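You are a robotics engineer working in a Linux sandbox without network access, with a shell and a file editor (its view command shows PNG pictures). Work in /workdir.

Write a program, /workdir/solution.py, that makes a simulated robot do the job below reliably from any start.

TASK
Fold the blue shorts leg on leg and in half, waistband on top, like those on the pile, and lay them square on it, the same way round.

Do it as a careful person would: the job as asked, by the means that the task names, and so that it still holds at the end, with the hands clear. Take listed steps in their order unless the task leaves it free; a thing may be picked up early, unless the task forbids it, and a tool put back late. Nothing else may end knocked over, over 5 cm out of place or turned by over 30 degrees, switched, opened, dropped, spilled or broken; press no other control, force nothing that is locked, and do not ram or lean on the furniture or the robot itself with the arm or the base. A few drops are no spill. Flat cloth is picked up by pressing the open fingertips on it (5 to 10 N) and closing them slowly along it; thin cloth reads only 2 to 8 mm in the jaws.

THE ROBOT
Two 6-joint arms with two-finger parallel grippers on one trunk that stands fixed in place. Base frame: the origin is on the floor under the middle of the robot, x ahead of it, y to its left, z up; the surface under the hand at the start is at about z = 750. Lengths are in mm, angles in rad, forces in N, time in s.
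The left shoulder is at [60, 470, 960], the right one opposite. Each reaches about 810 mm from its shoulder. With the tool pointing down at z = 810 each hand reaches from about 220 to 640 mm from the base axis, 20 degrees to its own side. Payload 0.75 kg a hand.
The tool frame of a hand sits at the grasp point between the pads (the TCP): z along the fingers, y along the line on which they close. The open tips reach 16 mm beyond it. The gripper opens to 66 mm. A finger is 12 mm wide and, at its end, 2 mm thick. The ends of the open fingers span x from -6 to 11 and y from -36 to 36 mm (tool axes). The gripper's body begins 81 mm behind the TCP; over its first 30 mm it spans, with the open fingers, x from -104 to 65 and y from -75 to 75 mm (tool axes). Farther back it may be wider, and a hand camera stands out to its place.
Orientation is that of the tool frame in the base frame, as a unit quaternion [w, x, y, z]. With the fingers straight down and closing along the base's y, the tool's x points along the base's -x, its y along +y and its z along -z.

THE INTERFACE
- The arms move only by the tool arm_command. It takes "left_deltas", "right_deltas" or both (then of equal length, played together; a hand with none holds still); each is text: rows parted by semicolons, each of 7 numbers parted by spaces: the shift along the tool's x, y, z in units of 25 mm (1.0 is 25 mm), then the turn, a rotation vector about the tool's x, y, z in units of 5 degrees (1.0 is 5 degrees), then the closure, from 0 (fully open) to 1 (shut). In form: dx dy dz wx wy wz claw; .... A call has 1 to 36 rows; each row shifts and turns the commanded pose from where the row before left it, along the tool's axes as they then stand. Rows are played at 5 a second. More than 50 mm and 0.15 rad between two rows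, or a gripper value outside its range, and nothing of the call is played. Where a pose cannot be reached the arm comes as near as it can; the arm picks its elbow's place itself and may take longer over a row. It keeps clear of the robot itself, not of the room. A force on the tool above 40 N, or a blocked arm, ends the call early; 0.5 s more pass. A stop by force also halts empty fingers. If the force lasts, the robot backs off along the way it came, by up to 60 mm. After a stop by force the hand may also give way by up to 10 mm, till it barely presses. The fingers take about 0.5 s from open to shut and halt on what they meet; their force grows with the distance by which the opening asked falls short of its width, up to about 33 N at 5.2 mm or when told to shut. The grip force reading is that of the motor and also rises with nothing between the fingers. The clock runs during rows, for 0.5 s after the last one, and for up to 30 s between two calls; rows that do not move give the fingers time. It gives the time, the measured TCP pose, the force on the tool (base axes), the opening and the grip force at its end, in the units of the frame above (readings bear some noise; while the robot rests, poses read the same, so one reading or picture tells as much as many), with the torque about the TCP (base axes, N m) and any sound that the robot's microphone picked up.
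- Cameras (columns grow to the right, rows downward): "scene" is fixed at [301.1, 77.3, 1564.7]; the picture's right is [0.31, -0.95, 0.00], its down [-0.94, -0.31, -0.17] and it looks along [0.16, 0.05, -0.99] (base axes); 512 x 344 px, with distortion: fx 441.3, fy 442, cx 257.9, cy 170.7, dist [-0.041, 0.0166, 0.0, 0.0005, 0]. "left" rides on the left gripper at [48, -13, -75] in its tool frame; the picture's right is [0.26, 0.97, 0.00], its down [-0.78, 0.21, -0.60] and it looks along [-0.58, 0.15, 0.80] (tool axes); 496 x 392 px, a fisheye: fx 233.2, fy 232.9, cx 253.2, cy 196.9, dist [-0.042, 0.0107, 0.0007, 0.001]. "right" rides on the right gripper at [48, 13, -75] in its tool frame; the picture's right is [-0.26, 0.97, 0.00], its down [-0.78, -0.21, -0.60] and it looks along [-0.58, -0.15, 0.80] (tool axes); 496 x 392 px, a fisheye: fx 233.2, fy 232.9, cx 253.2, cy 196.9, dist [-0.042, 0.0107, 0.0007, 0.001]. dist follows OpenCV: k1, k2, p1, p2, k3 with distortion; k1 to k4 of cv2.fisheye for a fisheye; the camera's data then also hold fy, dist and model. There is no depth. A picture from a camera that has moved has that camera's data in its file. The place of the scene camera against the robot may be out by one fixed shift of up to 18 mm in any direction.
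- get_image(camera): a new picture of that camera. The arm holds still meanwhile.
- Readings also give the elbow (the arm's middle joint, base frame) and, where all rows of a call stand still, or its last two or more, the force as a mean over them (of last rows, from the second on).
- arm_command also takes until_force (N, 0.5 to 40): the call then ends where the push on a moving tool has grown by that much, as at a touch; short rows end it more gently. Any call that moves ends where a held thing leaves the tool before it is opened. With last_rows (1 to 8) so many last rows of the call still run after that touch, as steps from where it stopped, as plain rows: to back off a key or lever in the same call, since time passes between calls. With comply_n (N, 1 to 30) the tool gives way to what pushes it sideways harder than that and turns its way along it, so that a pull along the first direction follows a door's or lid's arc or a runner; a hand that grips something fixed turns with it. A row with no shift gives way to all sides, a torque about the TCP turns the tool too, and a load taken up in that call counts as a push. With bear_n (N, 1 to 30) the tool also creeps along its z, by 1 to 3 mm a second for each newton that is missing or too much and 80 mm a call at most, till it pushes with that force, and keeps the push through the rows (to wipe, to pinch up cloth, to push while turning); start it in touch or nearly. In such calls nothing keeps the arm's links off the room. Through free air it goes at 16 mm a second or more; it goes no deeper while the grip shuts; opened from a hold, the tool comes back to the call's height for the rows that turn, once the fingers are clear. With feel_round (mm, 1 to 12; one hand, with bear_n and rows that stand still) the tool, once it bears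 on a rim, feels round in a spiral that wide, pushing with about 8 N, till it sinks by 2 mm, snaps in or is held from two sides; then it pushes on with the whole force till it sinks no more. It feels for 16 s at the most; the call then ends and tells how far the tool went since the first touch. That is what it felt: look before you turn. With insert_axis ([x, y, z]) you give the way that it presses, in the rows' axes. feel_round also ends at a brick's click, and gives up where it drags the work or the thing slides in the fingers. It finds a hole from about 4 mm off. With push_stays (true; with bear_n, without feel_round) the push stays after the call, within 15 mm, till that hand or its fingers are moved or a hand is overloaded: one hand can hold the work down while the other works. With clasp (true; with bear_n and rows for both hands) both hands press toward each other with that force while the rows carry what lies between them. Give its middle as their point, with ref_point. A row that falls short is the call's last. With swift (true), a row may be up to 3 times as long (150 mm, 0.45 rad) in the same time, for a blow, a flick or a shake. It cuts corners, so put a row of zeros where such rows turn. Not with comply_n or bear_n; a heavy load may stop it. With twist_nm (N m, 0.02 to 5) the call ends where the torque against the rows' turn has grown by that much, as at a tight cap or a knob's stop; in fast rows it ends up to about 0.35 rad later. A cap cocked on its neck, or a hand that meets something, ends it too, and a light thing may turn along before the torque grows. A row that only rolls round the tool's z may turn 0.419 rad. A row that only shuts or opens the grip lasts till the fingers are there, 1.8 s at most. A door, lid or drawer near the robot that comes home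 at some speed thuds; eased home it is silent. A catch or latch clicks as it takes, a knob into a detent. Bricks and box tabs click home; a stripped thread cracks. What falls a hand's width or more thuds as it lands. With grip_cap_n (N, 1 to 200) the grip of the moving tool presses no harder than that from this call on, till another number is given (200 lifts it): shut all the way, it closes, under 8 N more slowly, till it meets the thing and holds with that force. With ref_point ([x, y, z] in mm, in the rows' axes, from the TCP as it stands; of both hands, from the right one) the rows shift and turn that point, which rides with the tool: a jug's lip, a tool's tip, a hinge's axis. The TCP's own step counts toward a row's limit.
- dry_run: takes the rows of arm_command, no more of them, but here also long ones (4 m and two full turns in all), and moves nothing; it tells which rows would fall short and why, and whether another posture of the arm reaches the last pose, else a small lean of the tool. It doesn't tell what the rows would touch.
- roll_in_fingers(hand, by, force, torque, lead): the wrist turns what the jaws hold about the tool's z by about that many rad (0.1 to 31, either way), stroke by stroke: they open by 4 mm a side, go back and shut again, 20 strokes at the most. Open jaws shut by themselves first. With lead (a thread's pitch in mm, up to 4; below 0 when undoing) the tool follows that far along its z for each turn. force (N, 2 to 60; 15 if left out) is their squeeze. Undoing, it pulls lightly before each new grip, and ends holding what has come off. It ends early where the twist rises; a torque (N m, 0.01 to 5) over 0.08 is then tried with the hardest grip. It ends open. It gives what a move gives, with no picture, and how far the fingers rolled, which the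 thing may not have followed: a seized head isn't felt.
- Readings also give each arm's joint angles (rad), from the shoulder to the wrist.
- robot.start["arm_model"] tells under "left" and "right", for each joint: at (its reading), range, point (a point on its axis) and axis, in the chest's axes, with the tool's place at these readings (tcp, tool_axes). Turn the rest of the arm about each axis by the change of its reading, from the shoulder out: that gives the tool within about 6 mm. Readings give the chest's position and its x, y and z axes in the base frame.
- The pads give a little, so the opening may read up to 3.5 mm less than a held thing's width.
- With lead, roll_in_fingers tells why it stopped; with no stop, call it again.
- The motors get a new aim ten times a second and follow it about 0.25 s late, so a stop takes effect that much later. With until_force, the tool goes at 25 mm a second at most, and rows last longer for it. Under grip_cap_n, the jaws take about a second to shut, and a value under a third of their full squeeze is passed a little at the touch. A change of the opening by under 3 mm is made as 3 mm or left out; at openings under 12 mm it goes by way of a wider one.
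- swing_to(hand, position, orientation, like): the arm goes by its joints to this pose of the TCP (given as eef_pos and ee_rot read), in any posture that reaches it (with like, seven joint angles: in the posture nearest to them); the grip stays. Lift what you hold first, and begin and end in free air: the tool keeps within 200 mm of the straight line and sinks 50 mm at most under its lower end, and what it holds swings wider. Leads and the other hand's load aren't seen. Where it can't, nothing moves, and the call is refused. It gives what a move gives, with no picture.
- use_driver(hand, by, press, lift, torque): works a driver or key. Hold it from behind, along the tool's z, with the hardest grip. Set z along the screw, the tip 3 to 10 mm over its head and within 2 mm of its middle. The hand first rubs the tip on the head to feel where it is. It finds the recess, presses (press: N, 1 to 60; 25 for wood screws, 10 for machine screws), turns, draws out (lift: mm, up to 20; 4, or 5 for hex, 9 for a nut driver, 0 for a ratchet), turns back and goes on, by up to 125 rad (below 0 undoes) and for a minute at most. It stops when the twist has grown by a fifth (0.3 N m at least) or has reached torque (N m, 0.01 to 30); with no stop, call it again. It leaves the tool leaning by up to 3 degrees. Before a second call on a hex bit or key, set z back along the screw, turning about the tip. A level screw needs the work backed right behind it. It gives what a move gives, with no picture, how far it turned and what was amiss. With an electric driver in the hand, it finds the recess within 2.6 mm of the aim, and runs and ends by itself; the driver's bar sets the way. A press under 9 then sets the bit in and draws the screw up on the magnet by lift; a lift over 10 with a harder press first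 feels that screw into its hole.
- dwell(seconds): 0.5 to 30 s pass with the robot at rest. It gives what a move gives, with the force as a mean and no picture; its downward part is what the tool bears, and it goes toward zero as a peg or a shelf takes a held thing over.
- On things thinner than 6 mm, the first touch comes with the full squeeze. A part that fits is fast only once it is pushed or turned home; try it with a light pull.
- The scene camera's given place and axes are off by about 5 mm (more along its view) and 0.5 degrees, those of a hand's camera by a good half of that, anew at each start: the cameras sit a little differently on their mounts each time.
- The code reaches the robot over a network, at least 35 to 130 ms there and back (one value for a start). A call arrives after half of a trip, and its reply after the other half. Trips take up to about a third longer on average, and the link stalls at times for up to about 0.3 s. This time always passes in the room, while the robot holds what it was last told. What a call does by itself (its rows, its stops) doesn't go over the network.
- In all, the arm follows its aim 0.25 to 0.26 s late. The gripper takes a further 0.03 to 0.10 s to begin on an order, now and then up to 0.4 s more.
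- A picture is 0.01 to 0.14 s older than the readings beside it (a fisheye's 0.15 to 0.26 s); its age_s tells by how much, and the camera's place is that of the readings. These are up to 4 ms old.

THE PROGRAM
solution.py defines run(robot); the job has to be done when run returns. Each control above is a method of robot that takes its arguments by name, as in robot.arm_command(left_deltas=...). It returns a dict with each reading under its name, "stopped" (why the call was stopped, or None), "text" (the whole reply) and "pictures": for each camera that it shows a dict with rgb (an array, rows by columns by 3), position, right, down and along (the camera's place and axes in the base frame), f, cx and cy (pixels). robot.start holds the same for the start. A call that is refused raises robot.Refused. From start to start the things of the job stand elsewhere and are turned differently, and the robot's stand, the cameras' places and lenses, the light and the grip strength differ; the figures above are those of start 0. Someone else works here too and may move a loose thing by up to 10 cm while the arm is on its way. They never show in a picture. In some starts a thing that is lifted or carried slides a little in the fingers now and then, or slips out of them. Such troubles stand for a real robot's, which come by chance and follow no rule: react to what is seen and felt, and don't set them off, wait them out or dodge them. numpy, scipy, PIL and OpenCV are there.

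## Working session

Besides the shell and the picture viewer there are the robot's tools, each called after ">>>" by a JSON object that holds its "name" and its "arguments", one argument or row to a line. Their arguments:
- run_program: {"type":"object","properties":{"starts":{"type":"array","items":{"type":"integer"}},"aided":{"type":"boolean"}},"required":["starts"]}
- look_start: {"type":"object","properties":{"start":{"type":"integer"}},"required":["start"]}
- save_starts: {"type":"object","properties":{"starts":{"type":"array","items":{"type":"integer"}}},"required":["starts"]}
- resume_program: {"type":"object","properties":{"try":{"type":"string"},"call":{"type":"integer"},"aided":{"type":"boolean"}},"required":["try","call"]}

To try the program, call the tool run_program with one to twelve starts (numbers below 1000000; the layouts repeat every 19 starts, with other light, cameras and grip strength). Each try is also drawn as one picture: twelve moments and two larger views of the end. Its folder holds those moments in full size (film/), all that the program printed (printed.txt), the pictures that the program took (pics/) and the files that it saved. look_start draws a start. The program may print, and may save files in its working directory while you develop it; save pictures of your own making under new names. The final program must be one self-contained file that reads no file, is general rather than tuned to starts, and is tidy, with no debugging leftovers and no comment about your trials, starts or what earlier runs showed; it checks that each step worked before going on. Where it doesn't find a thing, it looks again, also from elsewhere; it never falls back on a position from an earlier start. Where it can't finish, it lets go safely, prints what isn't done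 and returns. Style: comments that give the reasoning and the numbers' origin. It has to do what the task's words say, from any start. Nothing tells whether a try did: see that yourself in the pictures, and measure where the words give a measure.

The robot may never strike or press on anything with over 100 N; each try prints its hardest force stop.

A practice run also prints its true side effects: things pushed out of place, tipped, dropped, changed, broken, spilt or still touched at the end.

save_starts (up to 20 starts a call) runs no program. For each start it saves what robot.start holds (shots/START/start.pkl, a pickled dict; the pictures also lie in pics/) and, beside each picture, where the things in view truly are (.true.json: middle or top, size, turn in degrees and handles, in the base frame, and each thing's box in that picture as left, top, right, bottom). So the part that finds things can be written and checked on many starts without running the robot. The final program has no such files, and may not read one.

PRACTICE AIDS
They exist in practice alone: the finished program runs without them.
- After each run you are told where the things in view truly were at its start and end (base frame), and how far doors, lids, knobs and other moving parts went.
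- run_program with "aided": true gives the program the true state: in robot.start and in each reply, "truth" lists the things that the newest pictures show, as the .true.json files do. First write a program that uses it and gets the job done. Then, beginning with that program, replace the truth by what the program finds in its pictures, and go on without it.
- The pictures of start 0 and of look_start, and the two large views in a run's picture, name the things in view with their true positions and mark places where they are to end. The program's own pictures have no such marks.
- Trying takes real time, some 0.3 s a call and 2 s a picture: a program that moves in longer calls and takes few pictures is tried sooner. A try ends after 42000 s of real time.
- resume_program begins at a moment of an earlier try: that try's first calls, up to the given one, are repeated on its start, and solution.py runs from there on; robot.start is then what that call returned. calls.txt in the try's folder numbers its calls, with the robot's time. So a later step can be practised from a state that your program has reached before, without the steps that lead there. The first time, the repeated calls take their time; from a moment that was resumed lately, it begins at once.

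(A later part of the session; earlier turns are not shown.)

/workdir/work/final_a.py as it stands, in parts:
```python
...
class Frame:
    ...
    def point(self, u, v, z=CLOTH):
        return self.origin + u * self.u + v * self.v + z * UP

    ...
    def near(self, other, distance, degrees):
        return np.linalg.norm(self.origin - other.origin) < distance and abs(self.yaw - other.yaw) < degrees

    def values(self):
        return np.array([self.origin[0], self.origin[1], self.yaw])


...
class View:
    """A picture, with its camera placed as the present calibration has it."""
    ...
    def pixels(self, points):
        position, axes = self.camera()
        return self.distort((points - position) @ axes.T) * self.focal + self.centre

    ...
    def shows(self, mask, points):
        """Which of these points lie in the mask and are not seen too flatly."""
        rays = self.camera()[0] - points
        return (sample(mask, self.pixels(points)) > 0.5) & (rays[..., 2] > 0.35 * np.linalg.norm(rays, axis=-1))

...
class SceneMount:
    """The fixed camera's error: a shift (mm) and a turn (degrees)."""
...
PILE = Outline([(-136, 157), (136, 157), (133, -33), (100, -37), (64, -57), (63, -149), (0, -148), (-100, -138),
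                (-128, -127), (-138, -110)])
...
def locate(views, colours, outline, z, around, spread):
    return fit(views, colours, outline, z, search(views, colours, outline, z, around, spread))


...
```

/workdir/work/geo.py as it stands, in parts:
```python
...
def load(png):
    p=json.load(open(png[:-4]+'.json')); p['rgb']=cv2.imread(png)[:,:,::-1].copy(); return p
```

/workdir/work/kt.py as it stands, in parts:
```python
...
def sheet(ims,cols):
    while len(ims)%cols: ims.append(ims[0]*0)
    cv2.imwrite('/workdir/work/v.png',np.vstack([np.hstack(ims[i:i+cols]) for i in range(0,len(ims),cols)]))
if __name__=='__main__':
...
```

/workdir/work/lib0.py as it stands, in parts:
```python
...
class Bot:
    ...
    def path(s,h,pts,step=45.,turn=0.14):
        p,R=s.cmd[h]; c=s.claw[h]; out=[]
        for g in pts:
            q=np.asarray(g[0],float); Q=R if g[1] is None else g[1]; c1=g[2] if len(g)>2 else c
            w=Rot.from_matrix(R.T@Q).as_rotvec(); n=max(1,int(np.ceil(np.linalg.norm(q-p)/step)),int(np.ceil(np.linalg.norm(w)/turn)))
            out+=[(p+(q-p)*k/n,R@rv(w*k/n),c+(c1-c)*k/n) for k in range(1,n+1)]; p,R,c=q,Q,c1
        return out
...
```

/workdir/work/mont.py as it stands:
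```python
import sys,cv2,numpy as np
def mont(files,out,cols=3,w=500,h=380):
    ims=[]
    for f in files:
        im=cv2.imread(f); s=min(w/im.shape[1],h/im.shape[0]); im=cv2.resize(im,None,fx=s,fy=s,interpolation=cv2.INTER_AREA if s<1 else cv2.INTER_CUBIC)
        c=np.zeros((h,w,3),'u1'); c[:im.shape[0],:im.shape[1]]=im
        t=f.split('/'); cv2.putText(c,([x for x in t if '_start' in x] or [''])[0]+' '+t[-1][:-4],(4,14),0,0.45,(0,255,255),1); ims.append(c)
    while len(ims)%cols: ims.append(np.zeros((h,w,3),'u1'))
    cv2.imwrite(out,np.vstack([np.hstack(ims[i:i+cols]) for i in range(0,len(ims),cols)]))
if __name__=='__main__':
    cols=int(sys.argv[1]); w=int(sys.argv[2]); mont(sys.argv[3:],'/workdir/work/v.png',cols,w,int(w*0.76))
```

```bash
cd /workdir; sed -n 760,1100p solution.py
```

```text
    def check_grips(self):
        for name in HANDS:
            if not self.hands[name].holds():
                raise Trouble(f'the shorts slipped out of the {name} hand')

    def carry(self, stations, **options):
        """Both hands pass through stations, each a pose for either hand."""
        if self.hands.move({name: [station[name] for station in stations] for name in HANDS}, **options) == FELL_SHORT:
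            self.hands.move({name: [stations[-1][name]] for name in HANDS}, **options)

    def release(self, sweep):
        """Opens just enough to free the pleats, and tips them over by leaving along `sweep`."""
        self.hands.shift({name: 0 * UP for name in HANDS}, claw=0.6)
        self.hands.shift({name: sweep + 35 * UP for name in HANDS}, step=15)
        self.rise(HANDS, 75)

    # ---- first fold

    def leg_poses(self, shorts, lengths):
        """Poses of shut hands that press on the legs near the hems, leaning so that the wrists clear the trunk."""
        poses = {}
        for name, length in lengths.items():
            arm, side = self.hands[name], SIDE[name]
            end, rotation = shorts.point(45, side * (150 - length)), orient(shorts.yaw, 22, shorts.yaw - 110 * side)
            poses[name] = (shorts.point(45, side * 150), rotation if arm.reaches(end, rotation) else arm.outstretched(end, shorts.yaw)[1])
        return poses

    def slide_legs(self, shorts, lengths):
        """The hovering hands press on the legs and slide them inward by these lengths."""
        for name in lengths:
            self.touch(name, 8)
        self.hands.shift({name: -SIDE[name] * length * shorts.v for name, length in lengths.items()}, step=15)
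        self.rise(list(lengths))

    def meeting_line(self, shorts):
        """Where the legs are to meet: on the centre line, bent at the crotch as far as the right hand's reach demands."""
        for bend in (0, 5, 10, 15):
            line = shorts.place(Frame(CROTCH, 0, bend)).place(Frame(-CROTCH, 0, 0))
            if self.hands['right'].level(line.point(HEM_GRIP, 0), line.yaw, 20 - bend):
                break
        return line

    def close_legs(self):
        """Finds the shorts and butts the legs' inner edges, so that one pinch can take both. Returns their pose."""
        views = [self.view(*item) for item in self.robot.start['pictures'].items()]
        for _ in range(3):
            shorts = self.survey(views)
            aside = shorts.local(self.meeting_line(shorts).point(HEM_GRIP, 0))[1]
            # 30 mm to the middle, and 25 that the soft arms and the cloth lose.
            lengths = {name: 55 - SIDE[name] * aside for name in HANDS}
            if self.approach(self.leg_poses(shorts, lengths), 1, exact=False):
                self.slide_legs(shorts, lengths)
                return shorts
            views = self.overview()
        raise Trouble('the shorts keep being moved')

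    def pinch_hems(self, shorts):
        """The right hand takes both legs where they meet, once no gap shows between them."""
        left, right, line = self.hands['left'], self.hands['right'], self.meeting_line(shorts)
        for _ in range(5):
            self.hands.move({'left': [(*left.outstretched(shorts.point(300, 280, 850), 0), 1)],
                             'right': [(*right.outstretched(line.point(25, 0, 830), line.yaw), 0)]}, hold=1)
            view = self.look('right')
            u, v = line.local(view.edge(BLUE, CLOTH)[0]).T
            gap = v[(np.abs(v) < 60) & (u > HEM_GRIP) & (u < 105)]   # farther up, a narrow eye always stays open
            lengths = {name: edge + 25 for name in HANDS if len(gap) >= 4 and (edge := np.percentile(SIDE[name] * gap, 85)) > 0}
            if lengths:
                self.hover(self.leg_poses(shorts, lengths), 1, exact=False)
                self.slide_legs(shorts, lengths)
            elif self.pinch('right', right.level(line.point(HEM_GRIP, self.find_slit(view, line) + GRIP_ASIDE), line.yaw)):
                return
        raise Trouble('the legs could not be picked up together')

    def swing_waist(self, shorts):
        """Turns the shorts about the held hems till the left hand reaches the waist. Returns their pose there."""
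        left, right = self.hands['left'], self.hands['right']
        hem, wrist = right.pose()
        for yaw in range(20, 60, 2):
            if left.reaches(hem + (WAIST_GRIP - HEM_GRIP) * heading(yaw), orient(yaw, 20, yaw), 570):
                break
        hip = shorts.point(400, 165)
        self.hover({'left': left.outstretched(hip, 0)}, 1, exact=False)
        self.touch('left', 7)
        pressing = at_height(hip, left.commanded_height())
        stations = []
        for angle in np.linspace(0, yaw - shorts.yaw, 7)[1:]:
            rotation = turn(np.radians(angle) * UP)
            stations.append({'left': left.outstretched(hem + rotation @ (pressing - hem), angle),
                             'right': (hem + 8 * UP, rotation @ wrist)})
        self.carry(stations, step=35)
        self.rise(['left'])
        return Frame(*(hem - HEM_GRIP * heading(yaw))[:2], yaw)

    def pinch_waist(self, seat):
        for _ in range(3):
            seat = self.find_waist(seat)
            if self.pinch('left', self.hands['left'].level(seat.point(WAIST_GRIP, GRIP_ASIDE), seat.yaw)):
                return
        raise Trouble('the waist could not be picked up')

    def ridge(self, place, waist_height, hem_height):
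        """Poses of the hands that hold the centre line 4 mm short of taut, with the waist grip at (x, y, heading)."""
        waist, yaw, span = at_height(place, waist_height), place[2], WAIST_GRIP - HEM_GRIP - 4
        hem = at_height(waist - np.sqrt(span ** 2 - (hem_height - waist_height) ** 2) * heading(yaw), hem_height)
        return {'left': self.hands['left'].outstretched(waist, yaw, 590), 'right': self.hands['right'].outstretched(hem, yaw, 555)}

    def lift_centre_line(self):
        """Lifts the centre line till the halves hang face to face, clear of the table, then lowers them onto it."""
        waist = self.hands['left'].pose()[0]
        here, z = np.array([*waist[:2], bearing(waist - self.hands['right'].pose()[0])]), waist[2] + 60
        self.carry([self.ridge(here, z, z)])
        self.hands.resync(*HANDS)
        self.check_grips()
        stations = [self.ridge(here + (HANGING - here) * share, z + (1030 - z) * share, z + (1060 - z) * share)
                    for share in np.linspace(0, 1, 6)[1:]]
        self.carry(stations + [self.ridge(HANGING, WAIST_HIGH - LAG, HEM_HIGH - LAG)], hold=3)
        self.check_grips()

    def lay_leg_on_leg(self):
        """Draws the hanging halves to the left as they sink, so that they trail out flat to the right."""
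        low, stations = 768.0, []   # where the grips end: the height of a standing pleat
        for share in np.linspace(0, 1, 10)[1:]:
            # Level at first, to tip the edges the right way; then down as fast as the cloth pays out.
            high = 1 - np.interp(share, (0, 0.15, 0.3, 0.5, 0.75, 1), (0, 0.03, 0.17, 0.4, 0.7, 1))
            stations.append(self.ridge(HANGING + (LAID - HANGING) * share,
                                       low - LAG + (WAIST_HIGH - low) * high, low - LAG + (HEM_HIGH - low) * high))
        self.carry(stations, step=140, swift=True)
        self.check_grips()

    def fold_leg_on_leg(self):
        """Returns the pose of the halved shorts."""
        shorts = self.close_legs()
        self.home = Frame(420, shorts.origin[1] + 550, 0)   # the pile is looked for to their left
        self.pinch_hems(shorts)
        self.pinch_waist(self.swing_waist(shorts))
        self.lift_centre_line()
        self.lay_leg_on_leg()
        self.release(35 * heading(LAID[2] + 90))
        # The pleats flatten to the left of the grips, the waist's less than the hems'.
        grip = Frame(LAID[0], LAID[1], LAID[2] - 5)
        return self.find_piece(grip.place(Frame(-WAIST_GRIP, PLEAT, 0)))

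    # ---- bringing the pile within reach

    def edge_pose(self, name, tip, yaw, pitch=0):
        """Pose for a grip on the fold line: closing along `yaw`, leaning outward, and pitched to reach ahead."""
        inward = yaw - 90 * SIDE[name]
        for lean in range(FOLD_LEANS[name], 60, 2):
            rotation = turn(np.radians(pitch) * heading(yaw - 90)) @ orient(inward, lean, inward)
            if self.hands[name].reaches(tip, rotation, 590):
                break
        return tip, rotation

    def make_room(self, piece):
        """Slides the halved shorts to the right till they are 30 mm clear of the parking place; 10 will do."""
        def shortfall(clearance):
            seam = piece.point(np.arange(0, 480, 20.0)[:, None], 0)
            for by in range(0, 600, 5):
                uv = PARKED.local(seam - by * piece.v)
                if uv[:, 1].max() < -20 and PILE.distance(uv).min() > clearance:
                    break
            return by

        for _ in range(4):
            if shortfall(10) == 0:
                return piece
            # Pressed, not pinched, they stay flat. They keep their heading if drawn ahead of their centre of weight.
            by = shortfall(30)
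            self.hover({'right': self.edge_pose('right', piece.point(262, -215, CLOTH + 6), piece.yaw)}, 0, exact=False)
            self.touch('right', 7, CLOTH + 6)
            self.hands.shift({'right': -(by + 12) * piece.v}, step=25)
            self.rise(['right'])
            piece = self.find_piece(piece.place(Frame(0, -by, 0)))
        raise Trouble('the halved shorts could not be slid aside')

    def stand_by(self, pile, side, push):
        """Brings the open left hand over the place where a push begins."""
        tip, rotation = side.pose(self.hands['left'], pile, push, 32)
        self.hands.move({'left': [(tip + 130 * UP, rotation, 0)]})

    def push(self, pile, side, push):
        """Slides the pile with two open fingertips that ride on the table beside it. Returns where it should then lie."""
        arm = self.hands['left']
        self.hover({'left': side.pose(arm, pile, push, 32)}, 0, 45)
        self.touch('left', 3, TABLE + 3)
        if arm.pose()[0][2] < PILE_TOP - 12:   # else they came down on it
            way = [side.pose(arm, pile, push, side.contact, done) for done in np.linspace(0, push[2], 2 + int(push[2] / 60))]
            z = arm.commanded_height()
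            self.hands.move({'left': [(at_height(tip, z), rotation) for tip, rotation in way]}, step=25, bear_n=3,
                            insert_axis=[float(v) for v in way[0][1].T @ -UP])
            pile = side.pushed(pile, *push)
            self.hands.resync('left')
            self.hands.shift({'left': 15 * UP - 30 * heading(pile.yaw + side.inward)})
        self.rise(['left'], 120)
        return pile

    def push_to(self, pile, side, goal, find):
        """Pushes till the pile is at the goal or this side gets it no nearer. Returns where it is then seen."""
        for stages in (side.stages, 1, 1, 1):
            push = side.plan(pile, goal, stages)
            if push[2] < 15 or pile.near(goal, 25, 10):
                break
            self.stand_by(pile, side, push)
            pile = find(self.push(pile, side, push))
        return pile

    def park_pile(self):
        """Notes where the pile belongs and slides it to where both hands reach it."""
        for _ in range(3):
            self.home = self.find_pile(self.home)
            self.stand_by(self.home, LEFT_SIDE, LEFT_SIDE.plan(self.home, PARKED))
            # Unless it was moved while the arm was on its way, its edge still fits.
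            points = self.look('left').edge(BEIGE, PILE_SEEN)[0]
            if np.sum(np.abs(PILE.distance(self.home.local(points))) < 12) > 0.4 * len(points):
                break
        pile = self.push_to(self.home, LEFT_SIDE, PARKED, self.find_pile)
        if not pile.near(PARKED, 60, 20):
            self.push_to(pile, RIGHT_SIDE, self.home, self.find_pile)
            raise Trouble('the pile could not be brought within reach')
        return pile

    # ---- second fold

    def pinch_fold(self, piece):
        """Both hands take the fold line near its ends; one that gets nothing tries farther in."""
        def pose(name, inward=0):
            return self.edge_pose(name, piece.point(*FOLD_GRIPS[name], CLOTH + 6) - SIDE[name] * inward * piece.v, piece.yaw)

        for _ in range(3):
            piece = self.find_piece(piece)
            if self.approach({name: pose(name) for name in HANDS}, 0):
                break
        else:
            raise Trouble('the shorts keep being moved')
        # With both hands down first, neither pinch can turn the cloth under the other.
        for name in HANDS:
            self.touch(name, 6, CLOTH + 6)
        for name in HANDS:
            if not (self.gather(name) or any(self.pinch(name, pose(name, inward)) for inward in (10, 20))):
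                raise Trouble(f'the {name} hand could not pick up the halved shorts')

    def fold_line(self, left, yaw, span, pitch):
        """Poses of the hands that hold the fold line level and across `yaw`, with the left grip at `left`."""
        return {'left': self.edge_pose('left', left, yaw, pitch),
                'right': self.edge_pose('right', left - span * heading(yaw + 90), yaw, pitch)}

    def hang_beyond(self, aim, span):
        """Lifts the fold line till legs and seat hang face to face, and carries them over the pile's far edge."""
        left, right = (self.hands[name].pose()[0] for name in HANDS)
        yaw, start = bearing(left - right) - 90, self.lay_point(aim, 0)
        self.carry([self.fold_line(left + 60 * UP, yaw, span, 3)])
        self.hands.resync(*HANDS)
        self.check_grips()
        # The seat hangs 245 mm low, so at 1050 it clears the pile.
        self.carry([self.fold_line(at_height(left, 940), yaw, span, 5),
                    self.fold_line(at_height(left + (start - left) / 4, 1060), yaw + (aim.yaw - yaw) / 4, span, 15),
                    self.fold_line(at_height(start - 20 * aim.u, 1050), aim.yaw + LAY_TURN, span, 45)])
        self.check_grips()

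    @staticmethod
    def lay_point(aim, share):
        """The left grip's way: from 50 mm beyond the pile to a pleat's width inside its near edge, on a slight arch."""
        high = 1 - share + 0.12 * np.sin(np.pi * share)
        return aim.point(185 + (PLEAT - 136 - 185) * share, 126 + LAY_DRIFT * (1 - share), PILE_TOP + 23 + 205 * high)

    def lay_on_pile(self, aim, span):
        """Draws the hanging shorts toward the robot, so that the legs come to lie below and the waistband on top."""
        def station(share):
            return self.fold_line(self.lay_point(aim, share), aim.yaw + LAY_TURN, span, 45 - 38 * share)

        self.carry([{name: (tip - LAG * UP, rotation) for name, (tip, rotation) in station(0).items()}], hold=2)
        # In stretches, each of which makes up for what friction held back in the one before.
        for shares in ((0.1, 0.2, 0.3), (0.4, 0.5, 0.6, 0.7), (0.8, 0.87, 0.92), (0.96, 1)):
            self.carry([station(share) for share in shares], lead=True)
        self.hands.settle(station(1), 5, 1)
        self.check_grips()

    def fold_onto(self, pile):
        """Lays the held shorts on the pile, and again with a better aim if they are not centred on it."""
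        span = np.linalg.norm((self.hands['left'].pose()[0] - self.hands['right'].pose()[0])[:2])
        offset = np.zeros(2)
        for _ in range(4):
            self.hang_beyond(pile.place(Frame(*offset, 0)), span)
            now, seen = locate([self.look('scene')], [BEIGE], PILE, PILE_SEEN, pile, (60, 60, 15))
            if len(seen) > 50 and not now.near(pile, 15, 5):
                pile = now   # it was moved meanwhile
            self.lay_on_pile(pile.place(Frame(*offset, 0)), span)
            # A hem can catch on the light top pair and draw it along; the next lay then goes where that lies.
            if (drag := self.dragged(pile)) > 8:
                pile = pile.place(Frame(-drag, 0, 0))
                continue
            far, _, left, right = self.overhangs(pile)
            # The near edge lies where the hands put it, so half of a miss at the far edge is left over.
            miss = np.nan_to_num([(far + offset[0]) / 2, (left - right) / 2])
            if np.abs(miss).max() < 6.5:
                break
            offset = np.clip(offset - miss, -25, 25)
        self.release(0 * UP)
        self.hands.move({'right': [(np.array([330.0, -250, 1000]), orient(), 0)]})
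        return pile

    # ---- all of it

    def work(self):
        piece = self.make_room(self.fold_leg_on_leg())
        pile = self.park_pile()
        self.pinch_fold(piece)
        pile = self.fold_onto(pile)
        # The shorts now hide the pile; from here on it is followed by their outline.
        beneath = pile.seen_from(self.find_pile(pile, loaded=True))
        self.hands.move({'left': [(np.array([330.0, 520, 1000]), orient(), 0)]})
        overhangs = np.nan_to_num(self.overhangs(pile))
        pile = self.push_to(pile, RIGHT_SIDE, self.home, lambda near: self.find_pile(near, loaded=True).place(beneath))
        if overhangs.max() > 15 or overhangs.min() < -25:
            raise Trouble(f'the shorts are not square on the pile: they pass its far, near, left and right edge by {overhangs.round()} mm')
        if not pile.near(self.home, 50, 30):
            raise Trouble('the pile is not back in its place')

    def let_go(self):
        """Lowers what is still held, opens and lifts the hands clear."""
        self.hands.resync(*HANDS)
        holding = [name for name in HANDS if self.hands[name].holds()]
        if holding:
            self.hands.shift({name: min(0, PILE_TOP + 20 - self.hands[name].pose()[0][2]) * UP for name in holding}, step=25)
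        self.hands.shift({name: 0 * UP for name in HANDS}, claw=0)
        self.hands.shift({name: max(0, 900 - self.hands[name].pose()[0][2]) * UP for name in HANDS})


def run(robot):
    job = Job(robot)
    try:
        job.work()
        print('Done: the shorts lie folded on the pile.')
    except (Trouble, robot.Refused) as trouble:
        job.let_go()
        print('Not done:', trouble)
```

```bash
cd /workdir; cat work/onpile.py; for s in 308 315 313; do echo $s; ls runs/025_start$s/pics | grep png | tr '\n' ' '; echo; done; cat runs/025_start308/pics/143_scene.json
```

```text
"""onpile.py RUN starts: last views rectified in the beige pile's true frame, and the corners in that frame"""
from kt import *
import re,os
globals().update(ns)
def truth(f):
    return {t['name'].replace('folded ','')[:4]:t for t in pickle.load(open(f[:-4]+'.pkl','rb')).get('truth') or []}
def rect(f,F,z=795,res=1.25):
    U,V=np.meshgrid(np.arange(200,-200,-res),np.arange(215,-215,-res),indexing='ij')
    im=np.ascontiguousarray(view(f).colours(F.origin+U[...,None]*F.u+V[...,None]*F.v+[0,0,z]).astype('u1')[...,::-1])
    cv2.polylines(im,[np.int32([((215-v)/res,(200-u)/res) for u,v in PILE.corners])],True,(0,0,255)); cv2.rectangle(im,(int((215-158.5)/res),int((200-139)/res)),(int((215+158.5)/res),int((200+139)/res)),(0,255,0)); return im
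if __name__=='__main__':
    ims=[]; run=sys.argv[1]
    for s in sys.argv[2:]:
        fs=sorted(glob.glob(f'/workdir/runs/{run}_start{s}/k*.png')); i=[k for k,f in enumerate(fs) if '_over_' in f]
        if not i: continue
        fs=[f for f in fs[i[0]+1:] if f.endswith('left.png') and 'beig' in truth(f)]
        if not fs: continue
        f=fs[int(os.environ.get('I',0))]; T=truth(f); F=Frame(*T['beig']['centre'][:2],T['beig']['yaw']+90); b=T['blue']
        print(s,'hems',F.local(b['own_corners'][:2]).round().astype(int).tolist(),'waist',F.local(b['own_corners'][2:]).round().astype(int).tolist(),'neck',F.local(b['neck']).round(),'top',b['top_z'],'mid',F.local(b['centre']).round())
        L=open(f'/workdir/runs/{run}_start{s}/log.txt').read(); print('     ',*re.findall(r'= overhangs t=\d+ (.*)',L),*re.findall(r'^span (\d+)',L,re.M),*re.findall(r'^(!!.*|done.*)',L,re.M))
        im=rect(f,F); cv2.putText(im,s,(3,14),0,0.5,(0,255,255)); ims.append(im)
    sheet(ims,4)
308
000_left.png 000_right.png 000_scene.png 002_left.png 003_right.png 006_left.png 007_right.png 008_scene.png 010_scene.png 020_right.png 038_left.png 057_left.png 058_right.png 059_scene.png 069_left.png 070_right.png 071_scene.png 073_left.png 076_left.png 093_left.png 095_left.png 096_right.png 098_scene.png 099_scene.png 104_scene.png 115_scene.png 123_left.png 126_scene.png 133_left.png 134_scene.png 141_left.png 143_scene.png 161_left.png 179_left.png 
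315
000_left.png 000_right.png 000_scene.png 002_left.png 003_right.png 006_left.png 007_right.png 008_scene.png 010_scene.png 022_right.png 044_left.png 066_left.png 067_right.png 068_scene.png 082_left.png 083_right.png 084_scene.png 086_left.png 089_left.png 105_left.png 108_left.png 109_right.png 110_scene.png 111_scene.png 114_scene.png 128_scene.png 135_left.png 139_scene.png 146_left.png 150_scene.png 157_left.png 158_scene.png 161_scene.png 168_left.png 169_scene.png 175_left.png 178_scene.png 195_left.png 211_left.png 
313
000_left.png 000_right.png 000_scene.png 002_left.png 003_right.png 006_left.png 007_right.png 008_scene.png 010_scene.png 020_right.png 037_left.png 056_left.png 057_right.png 058_scene.png 068_left.png 069_right.png 070_scene.png 072_left.png 075_left.png 093_left.png 096_left.png 097_right.png 098_scene.png 099_scene.png 103_scene.png 115_scene.png 123_left.png 124_scene.png 127_scene.png 134_left.png 136_scene.png 143_left.png 145_scene.png 163_left.png 181_left.png 196_left.png 
{"position": [426.4, -19.9, 1561.2], "right": [-0.3032, 0.9529, 0.0], "down": [0.9349, 0.2975, -0.1938], "along": [-0.1846, -0.0588, -0.981], "f": 441.3, "cx": 257.9, "cy": 170.7, "fy": 442.0, "dist": [-0.041, 0.0166, 0.0, 0.0005, 0], "model": "radial", "age_s": 0.041}
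```

```bash
cd /workdir; cat > work/nearedge.py <<'EOF'
"""nearedge.py RUN starts: pile outline from the last scene picture before a lay, drawn over the last scene picture"""
import sys,glob,json,cv2,numpy as np
sys.path.insert(0,'/workdir')
import importlib.util
sp=importlib.util.spec_from_file_location('sol','/workdir/work/final_a.py'); S=importlib.util.module_from_spec(sp); sp.loader.exec_module(S)
def view(f):
    p=json.load(open(f[:-4]+'.json')); p['rgb']=cv2.imread(f)[...,::-1].copy(); return S.View(p,S.SceneMount())
def rect(v,F,z,res=1.0):
    U,V=np.meshgrid(np.arange(190,-190,-res),np.arange(205,-205,-res),indexing='ij')
    px=v.pixels(F.point(U[...,None],V[...,None],z)).astype('f4')
    im=cv2.remap(v.rgb.astype('u1')[...,::-1].copy(),px[...,0],px[...,1],cv2.INTER_CUBIC)
    q=lambda u,w:(int((205-w)/res),int((190-u)/res))
    cv2.polylines(im,[np.int32([q(*c) for c in S.PILE.corners])],True,(0,0,255))
    cv2.rectangle(im,q(154,173.5),q(-154,-173.5),(0,255,0)); return im
run=sys.argv[1]; ims=[]
for s in sys.argv[2:]:
    fs=sorted(glob.glob(f'/workdir/runs/{run}_start{s}/pics/*_scene.png')); best=None
    for f in fs[4:-1]:
        v=view(f)
        if v.beige.sum()<3000: continue
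        F,seen=S.locate([v],[S.BEIGE],S.PILE,S.PILE_SEEN,S.PARKED,(80,80,25))
        if len(seen)>50 and F.near(S.PARKED,90,30): best=(f,F,len(seen))
    v=view(fs[-1])
    if best is None: print(s,'no pile view'); continue
    f,F,n=best
    g=np.stack(np.meshgrid(np.arange(-200,200,1.0),np.arange(-220,220,1.0)),-1).reshape(-1,2)
    c=g[v.shows(v.blue,F.point(g[:,:1],g[:,1:],790.))]
    o=np.array([(1,0),(-1,0),(0,1),(0,-1)]); r=np.percentile(c@o.T,99.9,axis=0)-np.repeat(S.PILE_SIZE,2)/2
    print(s,f[-13:],n,F.values().round(),'far,near,left,right',r.round(),'size',(r[[0,2]]+r[[1,3]]).round())
    im=rect(v,F,790.); cv2.putText(im,s,(3,14),0,0.5,(0,255,255)); ims.append(im)
while len(ims)%4: ims.append(0*ims[0])
cv2.imwrite('/workdir/work/v.png',np.vstack([np.hstack(ims[i:i+4]) for i in range(0,len(ims),4)]))
EOF
python3 work/nearedge.py 025 $(seq 304 315)
```

```text
304 117_scene.png 113 [386. 172.  -5.] far,near,left,right [-2.  4. 10. -0.] size [2. 9.]
305 105_scene.png 57 [380. 202.  -4.] far,near,left,right [-17.  19.   4.  -4.] size [2. 0.]
306 115_scene.png 133 [364. 198.  -5.] far,near,left,right [ 2. -1.  2.  4.] size [1. 5.]
307 119_scene.png 137 [385. 203.  -8.] far,near,left,right [ -4.   5.  -6. -14.] size [  1. -19.]
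308 126_scene.png 100 [403. 190.  -1.] far,near,left,right [-28.  24.  -6.   4.] size [-4. -2.]
309 126_scene.png 79 [386. 193.  -5.] far,near,left,right [-9. 11.  4. -4.] size [2. 0.]
310 114_scene.png 81 [367. 193.  -4.] far,near,left,right [-4. -5.  0. -2.] size [-9. -2.]
311 114_scene.png 84 [372. 194.  -5.] far,near,left,right [-6. 10. -4. -2.] size [ 4. -7.]
312 143_scene.png 96 [363. 188.  -5.] far,near,left,right [ -1.   1. -10.  -0.] size [  0. -11.]
313 127_scene.png 129 [382. 179.  -5.] far,near,left,right [ 3.  4.  2. -6.] size [ 7. -4.]
314 122_scene.png 92 [405. 200.  -3.] far,near,left,right [ 3. -8.  5. -8.] size [-5. -2.]
315 150_scene.png 72 [344. 188. -12.] far,near,left,right [ 2.  6.  4. -2.] size [8. 3.]
```

View /workdir/work/v.png

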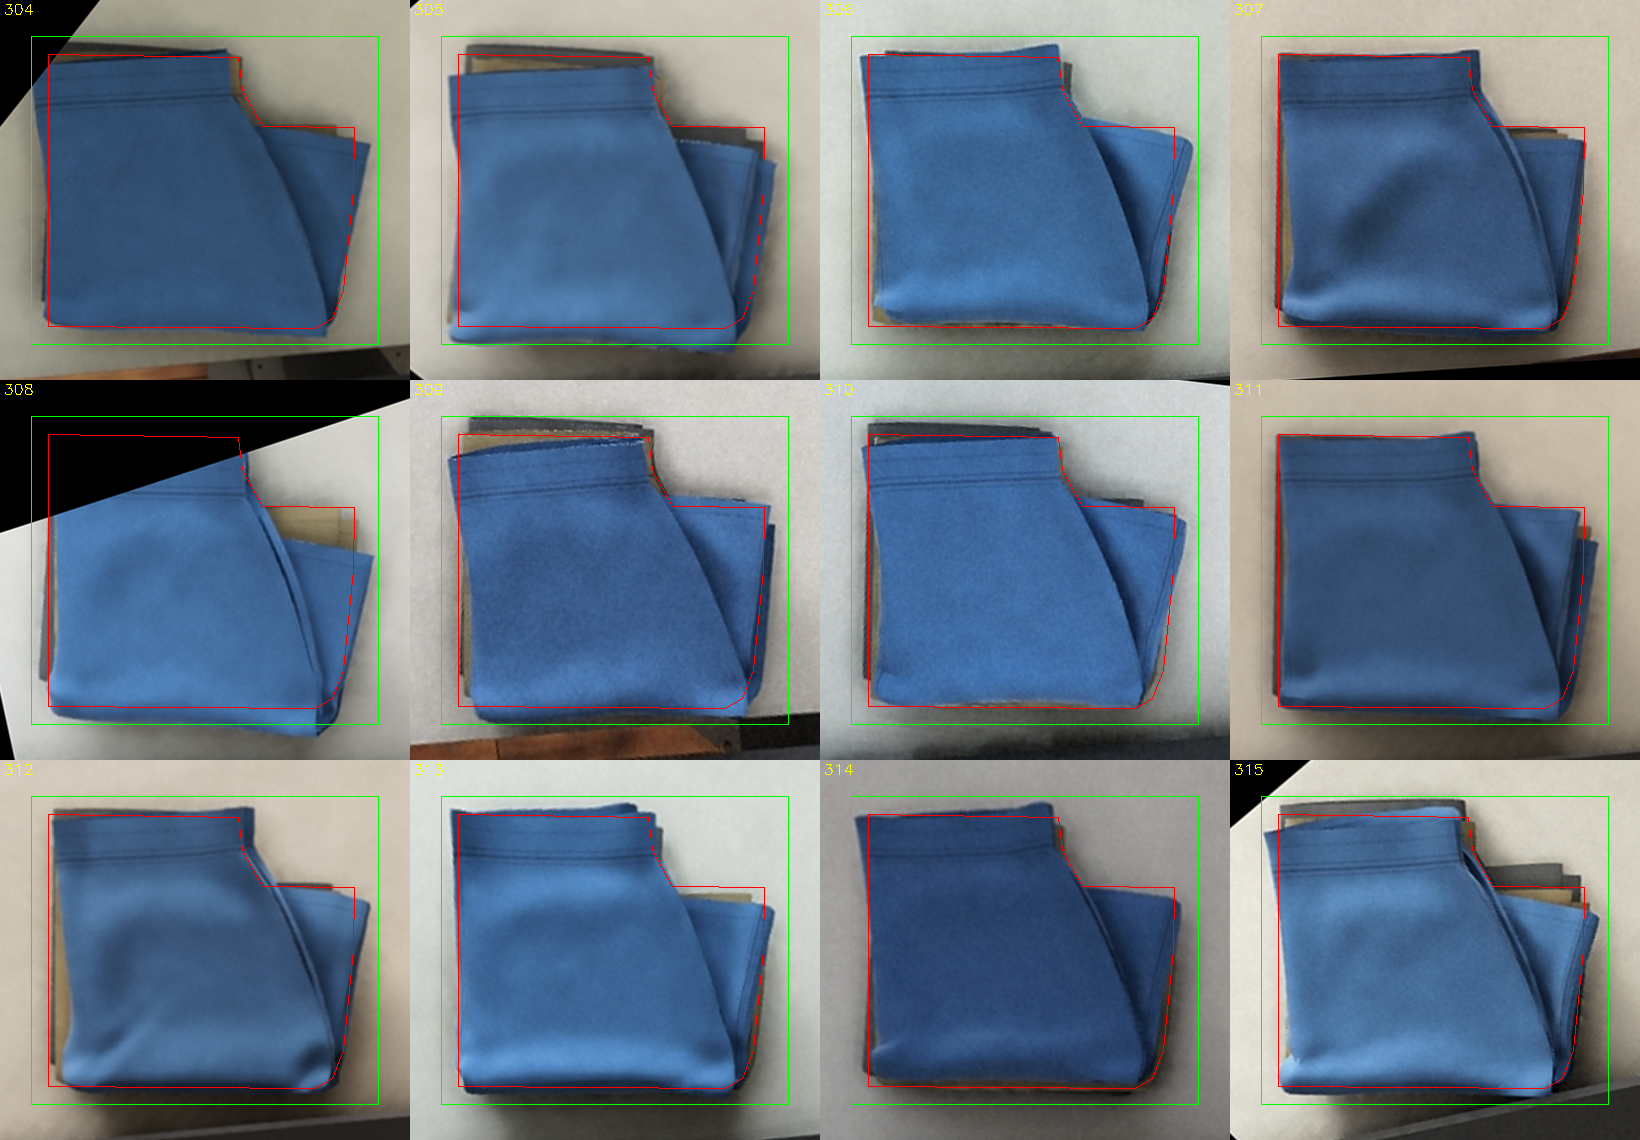

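```bash
cd /workdir; python3 - <<'EOF'
import sys,glob; sys.path.insert(0,'work')
from mont import mont
d='runs/025_start308/pics/'
mont([d+x+'.png' for x in ['093_left','115_scene','123_left','126_scene','133_left','134_scene']],'work/e1.png',3,560,440)
EOF
sed -n 105,145p runs/025_start308/calls.txt | cut -c1-170; cat work/mk.sh; ls work src
```

```text
105 151.4 s get_image
106 153.3 s arm_command
107 154.5 s arm_command
108 155.8 s arm_command
109 157.0 s arm_command
110 158.0 s arm_command
111 158.7 s arm_command
112 158.8 s get_image
113 158.9 s get_image
114 160.3 s arm_command
115 161.4 s arm_command
116 162.5 s arm_command
117 165.5 s arm_command
118 168.9 s arm_command
119 168.9 s get_image
120 171.8 s arm_command
121 171.9 s get_image
122 175.1 s arm_command
123 176.3 s arm_command
124 177.2 s arm_command
125 178.0 s arm_command
126 178.8 s arm_command
127 180.7 s arm_command
128 182.1 s arm_command
129 183.4 s arm_command
130 184.8 s arm_command
131 186.1 s arm_command
132 187.4 s arm_command
133 189.6 s arm_command
134 190.4 s arm_command
135 191.5 s arm_command
136 194.5 s arm_command
137 194.5 s get_image
138 198.0 s arm_command
139 199.2 s arm_command
140 199.9 s arm_command
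141 200.7 s arm_command
142 201.4 s arm_command
143 203.3 s arm_command
144 204.7 s arm_command
145 206.1 s arm_command
#!/bin/sh
cd /workdir; cat src/a_core.py src/b_vision.py src/c_job.py work/dbg.py "$@" > solution.py; python -m py_compile solution.py
src:
a_core.py
b_vision.py
c_job.py

work:
all0.png
all1.png
all2.png
b_vision_old.py
cal.py
cal2.py
cal3.py
cal4.py
cal5.py
caldata.pkl
calfit.pkl
chk.py
chk025.py
dbg.py
dr.py
e1.png
e1.py
e2.png
e2.py
e3.py
e4.py
e5.py
e6.py
e7.py
e8.py
edgepts.npy
f1.py
f2.py
f3.py
f4.py
fake.py
fin.py
final_a.py
fk.sh
geo.py
gp.py
ks.py
kt.py
lib0.py
mk.sh
mo.py
mont.py
nearedge.py
none.png
onpile.py
ov.py
p1.py
pc.py
pd.py
piledata.py
probe_body.py
s1.png
s2.png
seq.py
src_013
src_014
src_017
src_018
src_019
src_024
t1.py
t2.py
t3.py
t4.py
t5.py
t6.py
t7.py
tmpl.py
tv.py
v.png
v1.py
v2.png
v_pc.png
w.png
wd.py
x1.py
```

View /workdir/work/e1.png

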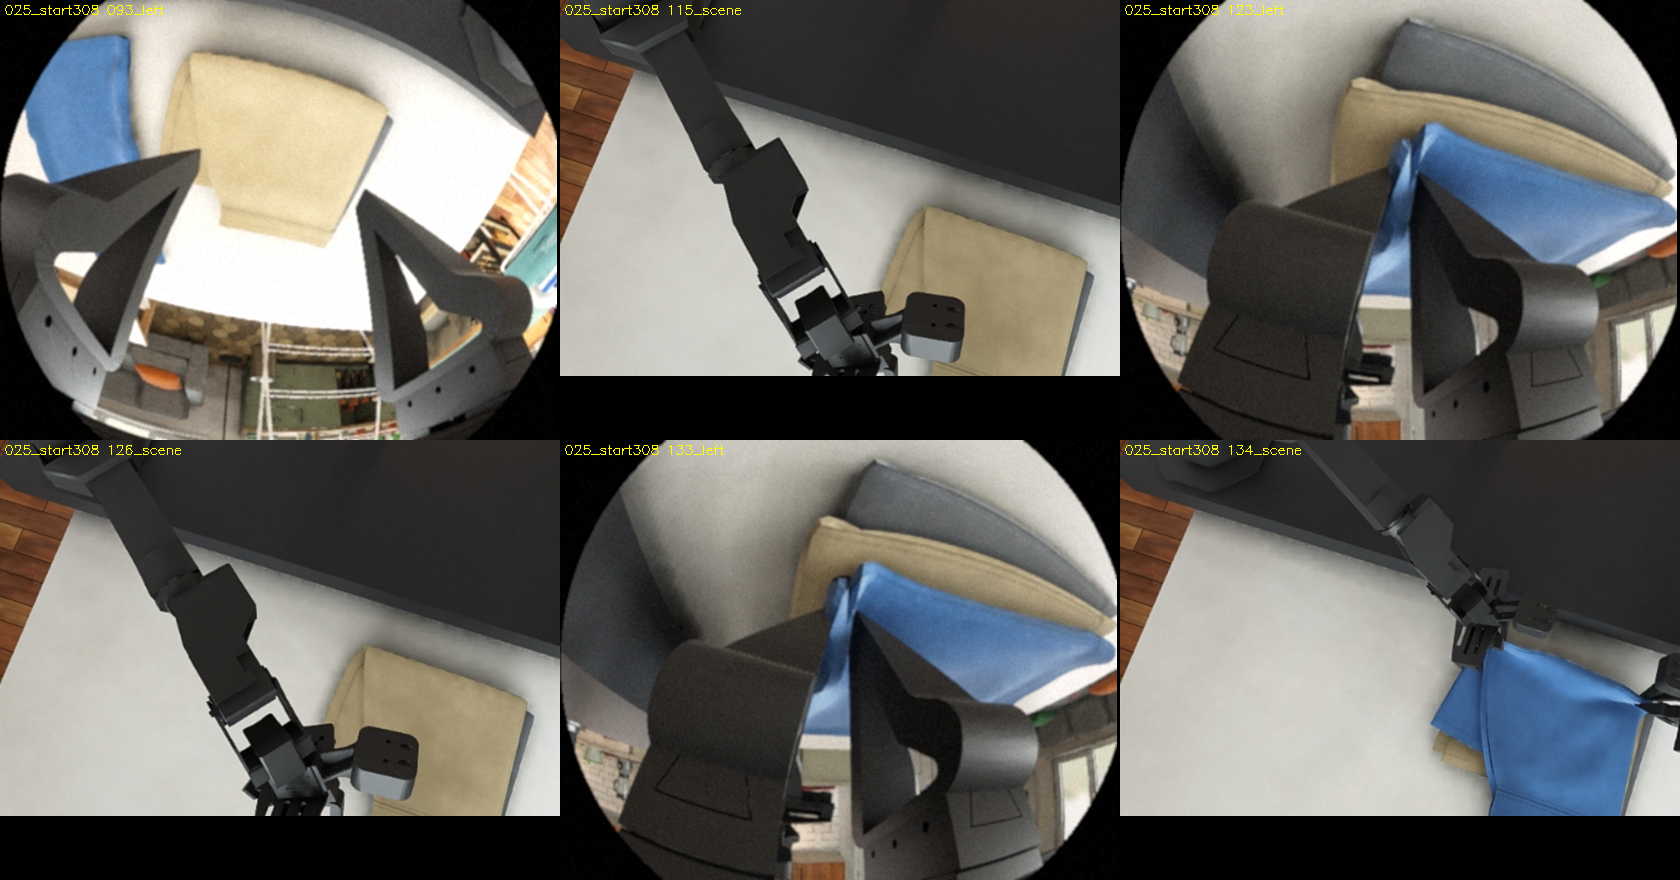

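```bash
cd /workdir; cat work/dbg.py; cat work/kt.py; cat work/dr.py; ls runs | sed 's/_start/ /' | awk '{a[$1]=a[$1]" "$2} END{for(k in a) print k, a[k]}' | sort
```

```text
import time, pickle, traceback
np.set_printoptions(precision=1, suppress=True, linewidth=200)
LOG = open('log.txt', 'w'); NPIC = [0]
def log(*a): print(*a, file=LOG, flush=True)
def show(job, tag, names=HANDS):
    for n in names:
        a = job.hands[n]; p, R = a.pose()
        log(f"{tag} t={job.hands.time:.1f} {n[0]} tip={p.round()} off={(a.reading[0]-a.command[0]).round()} F={a.force.round()} roll={66 * R[2, 1]:.1f} gap={a.gap} sq={a.squeeze}")
def keep(job, tag, c, r):
    p = r['pictures'][c]; NPIC[0] += 1
    cv2.imwrite(f'k{NPIC[0]:02d}_{tag}_{c}.png', np.asarray(p['rgb'])[..., ::-1]); v = job.view(c, p); pos, axes = v.camera()
    pickle.dump(dict({k: v for k, v in p.items() if k != 'rgb'}, position=pos, right=axes[0], down=axes[1], along=axes[2], truth=r.get('truth')), open(f'k{NPIC[0]:02d}_{tag}_{c}.pkl', 'wb'))
    for t in r.get('truth') or []:
        now = (np.array(t['own_corners']).astype(int).tolist(), 'neck', t['neck'], 'top', t['top_z']) if 'own_corners' in t else (t['centre'], t.get('yaw', 0) + 90)
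        if ('shorts' in t['name']) and job.__dict__.setdefault('seen', {}).get(t['name']) != now: log('  #', tag, t['name'].replace('folded ', '')[:5], *now)
        job.__dict__.setdefault('seen', {})[t['name']] = now
    return v
def snap(job, tag, cams=('scene',)):
    for c in cams: keep(job, tag, c, job.robot.get_image(camera=c))
TAG = ['x']; LAST = ['']; TEXT = open('text.txt', 'w')
Job.look = lambda self, c: keep(self, TAG[-1], c, self.robot.get_image(camera=c))
def which(robot):
    return tuple(int(v) for v in [t for t in robot.start['truth'] if 'own_corners' in t][0]['centre'][:2])
_play = Hands.play
def play(self, paths, **o):
    s = _play(self, paths, **o)
    if s: log('!! STOPPED', round(self.time, 1), list(paths), s)
    print(round(self.time, 1), len(next(iter(paths.values()))), list(o), *[f'| {n[0]} want={paths[n][-1][0].round()} read={self[n].reading[0].round()} true={self[n].pose()[0].round()} F={self[n].force.round()} gap={self[n].gap}' for n in paths], file=TEXT, flush=True)
    return s
Hands.play = play
def fmt(r):
    if isinstance(r, Frame): return str(r.values())
    if isinstance(r, tuple): return ' '.join(fmt(x) for x in r)
    if isinstance(r, list): return str(np.round(r, 2).tolist())
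    return str(r) if np.size(r) < 5 else f'n={len(r)}'
def wrap(name, tag=None, before=None, after=None):
    f = getattr(Job, name)
    def g(self, *a, **k):
        if before: before(self, *a)
        if tag: TAG.append(tag)
        try: r = f(self, *a, **k)
        finally:
            if tag: TAG.pop()
        if r is not None: log(f'= {name} t={self.hands.time:.0f}', fmt(r))
        if after: after(self, *a)
        return r
    setattr(Job, name, g)
def wrapf(name):
    f = globals()[name]
    def g(*a, **k):
        r = f(*a, **k); log('  =', name, fmt(r)); return r
    globals()[name] = g
for n in ('fit', 'calibrate'): wrapf(n)
_plan = PileSide.plan
def plan(self, pile, goal, stages=1):
    r = _plan(self, pile, goal, stages); log('  = plan_push', np.array(r)); return r
PileSide.plan = plan
wrap('survey', 'survey'); wrap('pinch_hems', 'gap'); wrap('find_waist', 'seat'); wrap('find_piece', 'piece'); wrap('find_pile', 'pile')
wrap('approach', 'appr'); wrap('overhangs', 'over'); wrap('park_pile', 'park'); wrap('fold_onto', 'top2')
wrap('touch', after=lambda s, n, *a: show(s, 'touch', [n]))
wrap('gather', after=lambda s, n, *a: show(s, 'pinch', [n]))
wrap('dragged', 'drag')
wrap('rise', before=lambda s, n, *a: show(s, 'rise', n))
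wrap('make_room'); wrap('meeting_line')
wrap('lay_leg_on_leg', before=lambda s, *a: (show(s, 'top'), snap(s, 'top')), after=lambda s, *a: (show(s, 'down'), snap(s, 'down')))
wrap('lay_on_pile', before=lambda s, p, span, *a: (log('span', span, p.values()), show(s, 'top2')), after=lambda s, *a: show(s, 'down2'))
wrap('push_to', before=lambda s, p, side, g, *a: log('push', 'left' if side is LEFT_SIDE else 'right', p.values(), g.values()))
_run = run
def run(robot):
    if 'vary' in globals(): vary(robot)
    class Spy:
        def __getattr__(s, k): return getattr(real, k)
        def arm_command(s, **k):
            r = real.arm_command(**k); LAST[0] = r.get('text', ''); [print('   >>', l[:400], file=TEXT, flush=True) for l in LAST[0].split('\n') if l.strip() and 'joints allow' not in l and not l.startswith(('t:', 'left_', 'right_', 'chest'))]; return r
    real, robot = robot, Spy()
    try: _run(robot)
    except Exception: log(traceback.format_exc())
_work = Job.work
def work(self):
    try: _work(self)
    except Exception as e: log('!! FAILED', repr(e)); snap(self, 'fail'); raise
    log('done', self.hands.time)
Job.work = work
"""kt.py RUN tags res x0,x1,y0,y1,z cols starts... : rectified top views of the k-pictures"""
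import sys,glob,pickle,cv2,numpy as np
ns={}; exec(open('/workdir/src/a_core.py').read()+open('/workdir/src/b_vision.py').read(),ns)
ns['View'].colours=lambda self,points: np.stack([ns['sample'](self.rgb[...,i],self.pixels(points)) for i in range(3)],-1)
def view(f):
    p=pickle.load(open(f[:-4]+'.pkl','rb')); p['rgb']=cv2.imread(f)[...,::-1]; return ns['View'](p,ns['SceneMount']())
def find(run,s,t):
    t,_,i=t.partition(':'); l=sorted(glob.glob(f'/workdir/runs/{run}_start{s}/k*_{t}.png')); return l[min(int(i or 0),len(l)-1)] if l else None
def top(v,x0,x1,y0,y1,z,res):
    X,Y=np.meshgrid(np.arange(x1,x0,-res),np.arange(y1,y0,-res),indexing='ij')
    im=np.ascontiguousarray(np.clip(v.colours(np.stack([X,Y,X*0+z],-1))*(1.0),0,255).astype('u1')[...,::-1])
    for x in range(-1000,1000,100):
        if x0<x<x1: r=int((x1-x)/res); cv2.line(im,(0,r),(8,r),(0,255,255)); cv2.putText(im,str(x),(10,r+4),0,0.35,(0,0,255))
    for y in range(-1000,1000,100):
        if y0<y<y1: c=int((y1-y)/res); cv2.line(im,(c,0),(c,8),(0,255,255)); cv2.putText(im,str(y),(c-10,20),0,0.35,(0,0,255))
    return im
def sheet(ims,cols):
    while len(ims)%cols: ims.append(ims[0]*0)
    cv2.imwrite('/workdir/work/v.png',np.vstack([np.hstack(ims[i:i+cols]) for i in range(0,len(ims),cols)]))
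if __name__=='__main__':
    run,tags,res=sys.argv[1],sys.argv[2].split(','),float(sys.argv[3]); box=list(map(float,sys.argv[4].split(','))); ims=[]
    for s in sys.argv[6:]:
        for t in tags:
            f=find(run,s,t)
            if not f: continue
            im=top(view(f),*box,res); cv2.putText(im,f'{s} {t}',(30,im.shape[0]-6),0,0.45,(0,255,255)); ims.append(im)
    sheet(ims,int(sys.argv[5]))
from kt import *
import re,sys
exec(open("/workdir/src/c_job.py").read(),ns); globals().update(ns)
def truth(f): return {t['name'].replace('folded ','')[:4]:t for t in pickle.load(open(f[:-4]+'.pkl','rb')).get('truth') or []}
def fr(t): return Frame(*t['centre'][:2],t['yaw']+90)
R=[]
for run in sys.argv[1:]:
  for d in sorted(glob.glob(f'/workdir/runs/{run}_start*')):
    fs=sorted(glob.glob(d+'/k*.png')); L=open(d+'/log.txt').read(); pile=Frame(*map(float,re.findall(r'= park_pile t=\d+ \[(.*?)\]',L)[0].split()))
    for i,f in enumerate(fs):
        if '_drag_' not in f: continue
        T=truth(f); B=fr(T['beig']) if 'beig' in T else fr([truth(g) for g in fs[:i] if 'beig' in truth(g)][-1]['beig']); v=view(f)
        beige=(v.tint<-0.1)&(v.tint>-0.3)&(v.rgb.max(2)>30)
        past,vv=np.meshgrid(np.arange(-20,45.0),np.arange(115,145,3.0)); G=pile.point(-136-past[...,None],vv[...,None],PILE_SEEN)
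        c=v.shows(beige,G).mean(0)>0.5; bl=v.shows(v.tint>0.1,G).mean(0)>0.5
        true=-136-pile.local(B.point(-136,130))[0]; got=past[0,c].max() if c.any() else np.nan
        print(d[-3:],'beig' in T,'true %.0f centre %.0f got %.0f'%(true,-pile.local(B.origin)[0],got),''.join('B' if a else 'b' if b else '.' for a,b in zip(c,bl))); R.append([true,got])
R=np.array(R); print(np.nanmean(R[:,1]-R[:,0]),np.nanstd(R[:,1]-R[:,0]))
002  1
003  8
004  15 2 3 7
005  14 15 2 7 8 9
006  14 2 3 8
007  1 14 15 2 3 7 8 9
008  8
009  1 10 11 12 14 15 16 2 3 7 8 9
010  2
011  1 10 11 12 14 15 16 2 3 7 8 9
012  100 101 102 103 104 106 107 108 109 110 111 117
013  119 120 121 122 123 125 126 127 128 129 134 136
014  120 122 123 126 127 128 129 134
015  152 156 157 162 169 170
016  169
017  171 172 173 175 176 179 185 188
018  192 193 196 197 198 199 201 202 203 205 206 207
019  209 210 211 213 214 215 218 220 223 224 226 227
020  227
021  227
022  218
023  214
024  228 229 231 233 235 236 239 240 241 244 245 246
025  304 305 306 307 308 309 310 311 312 313 314 315
```

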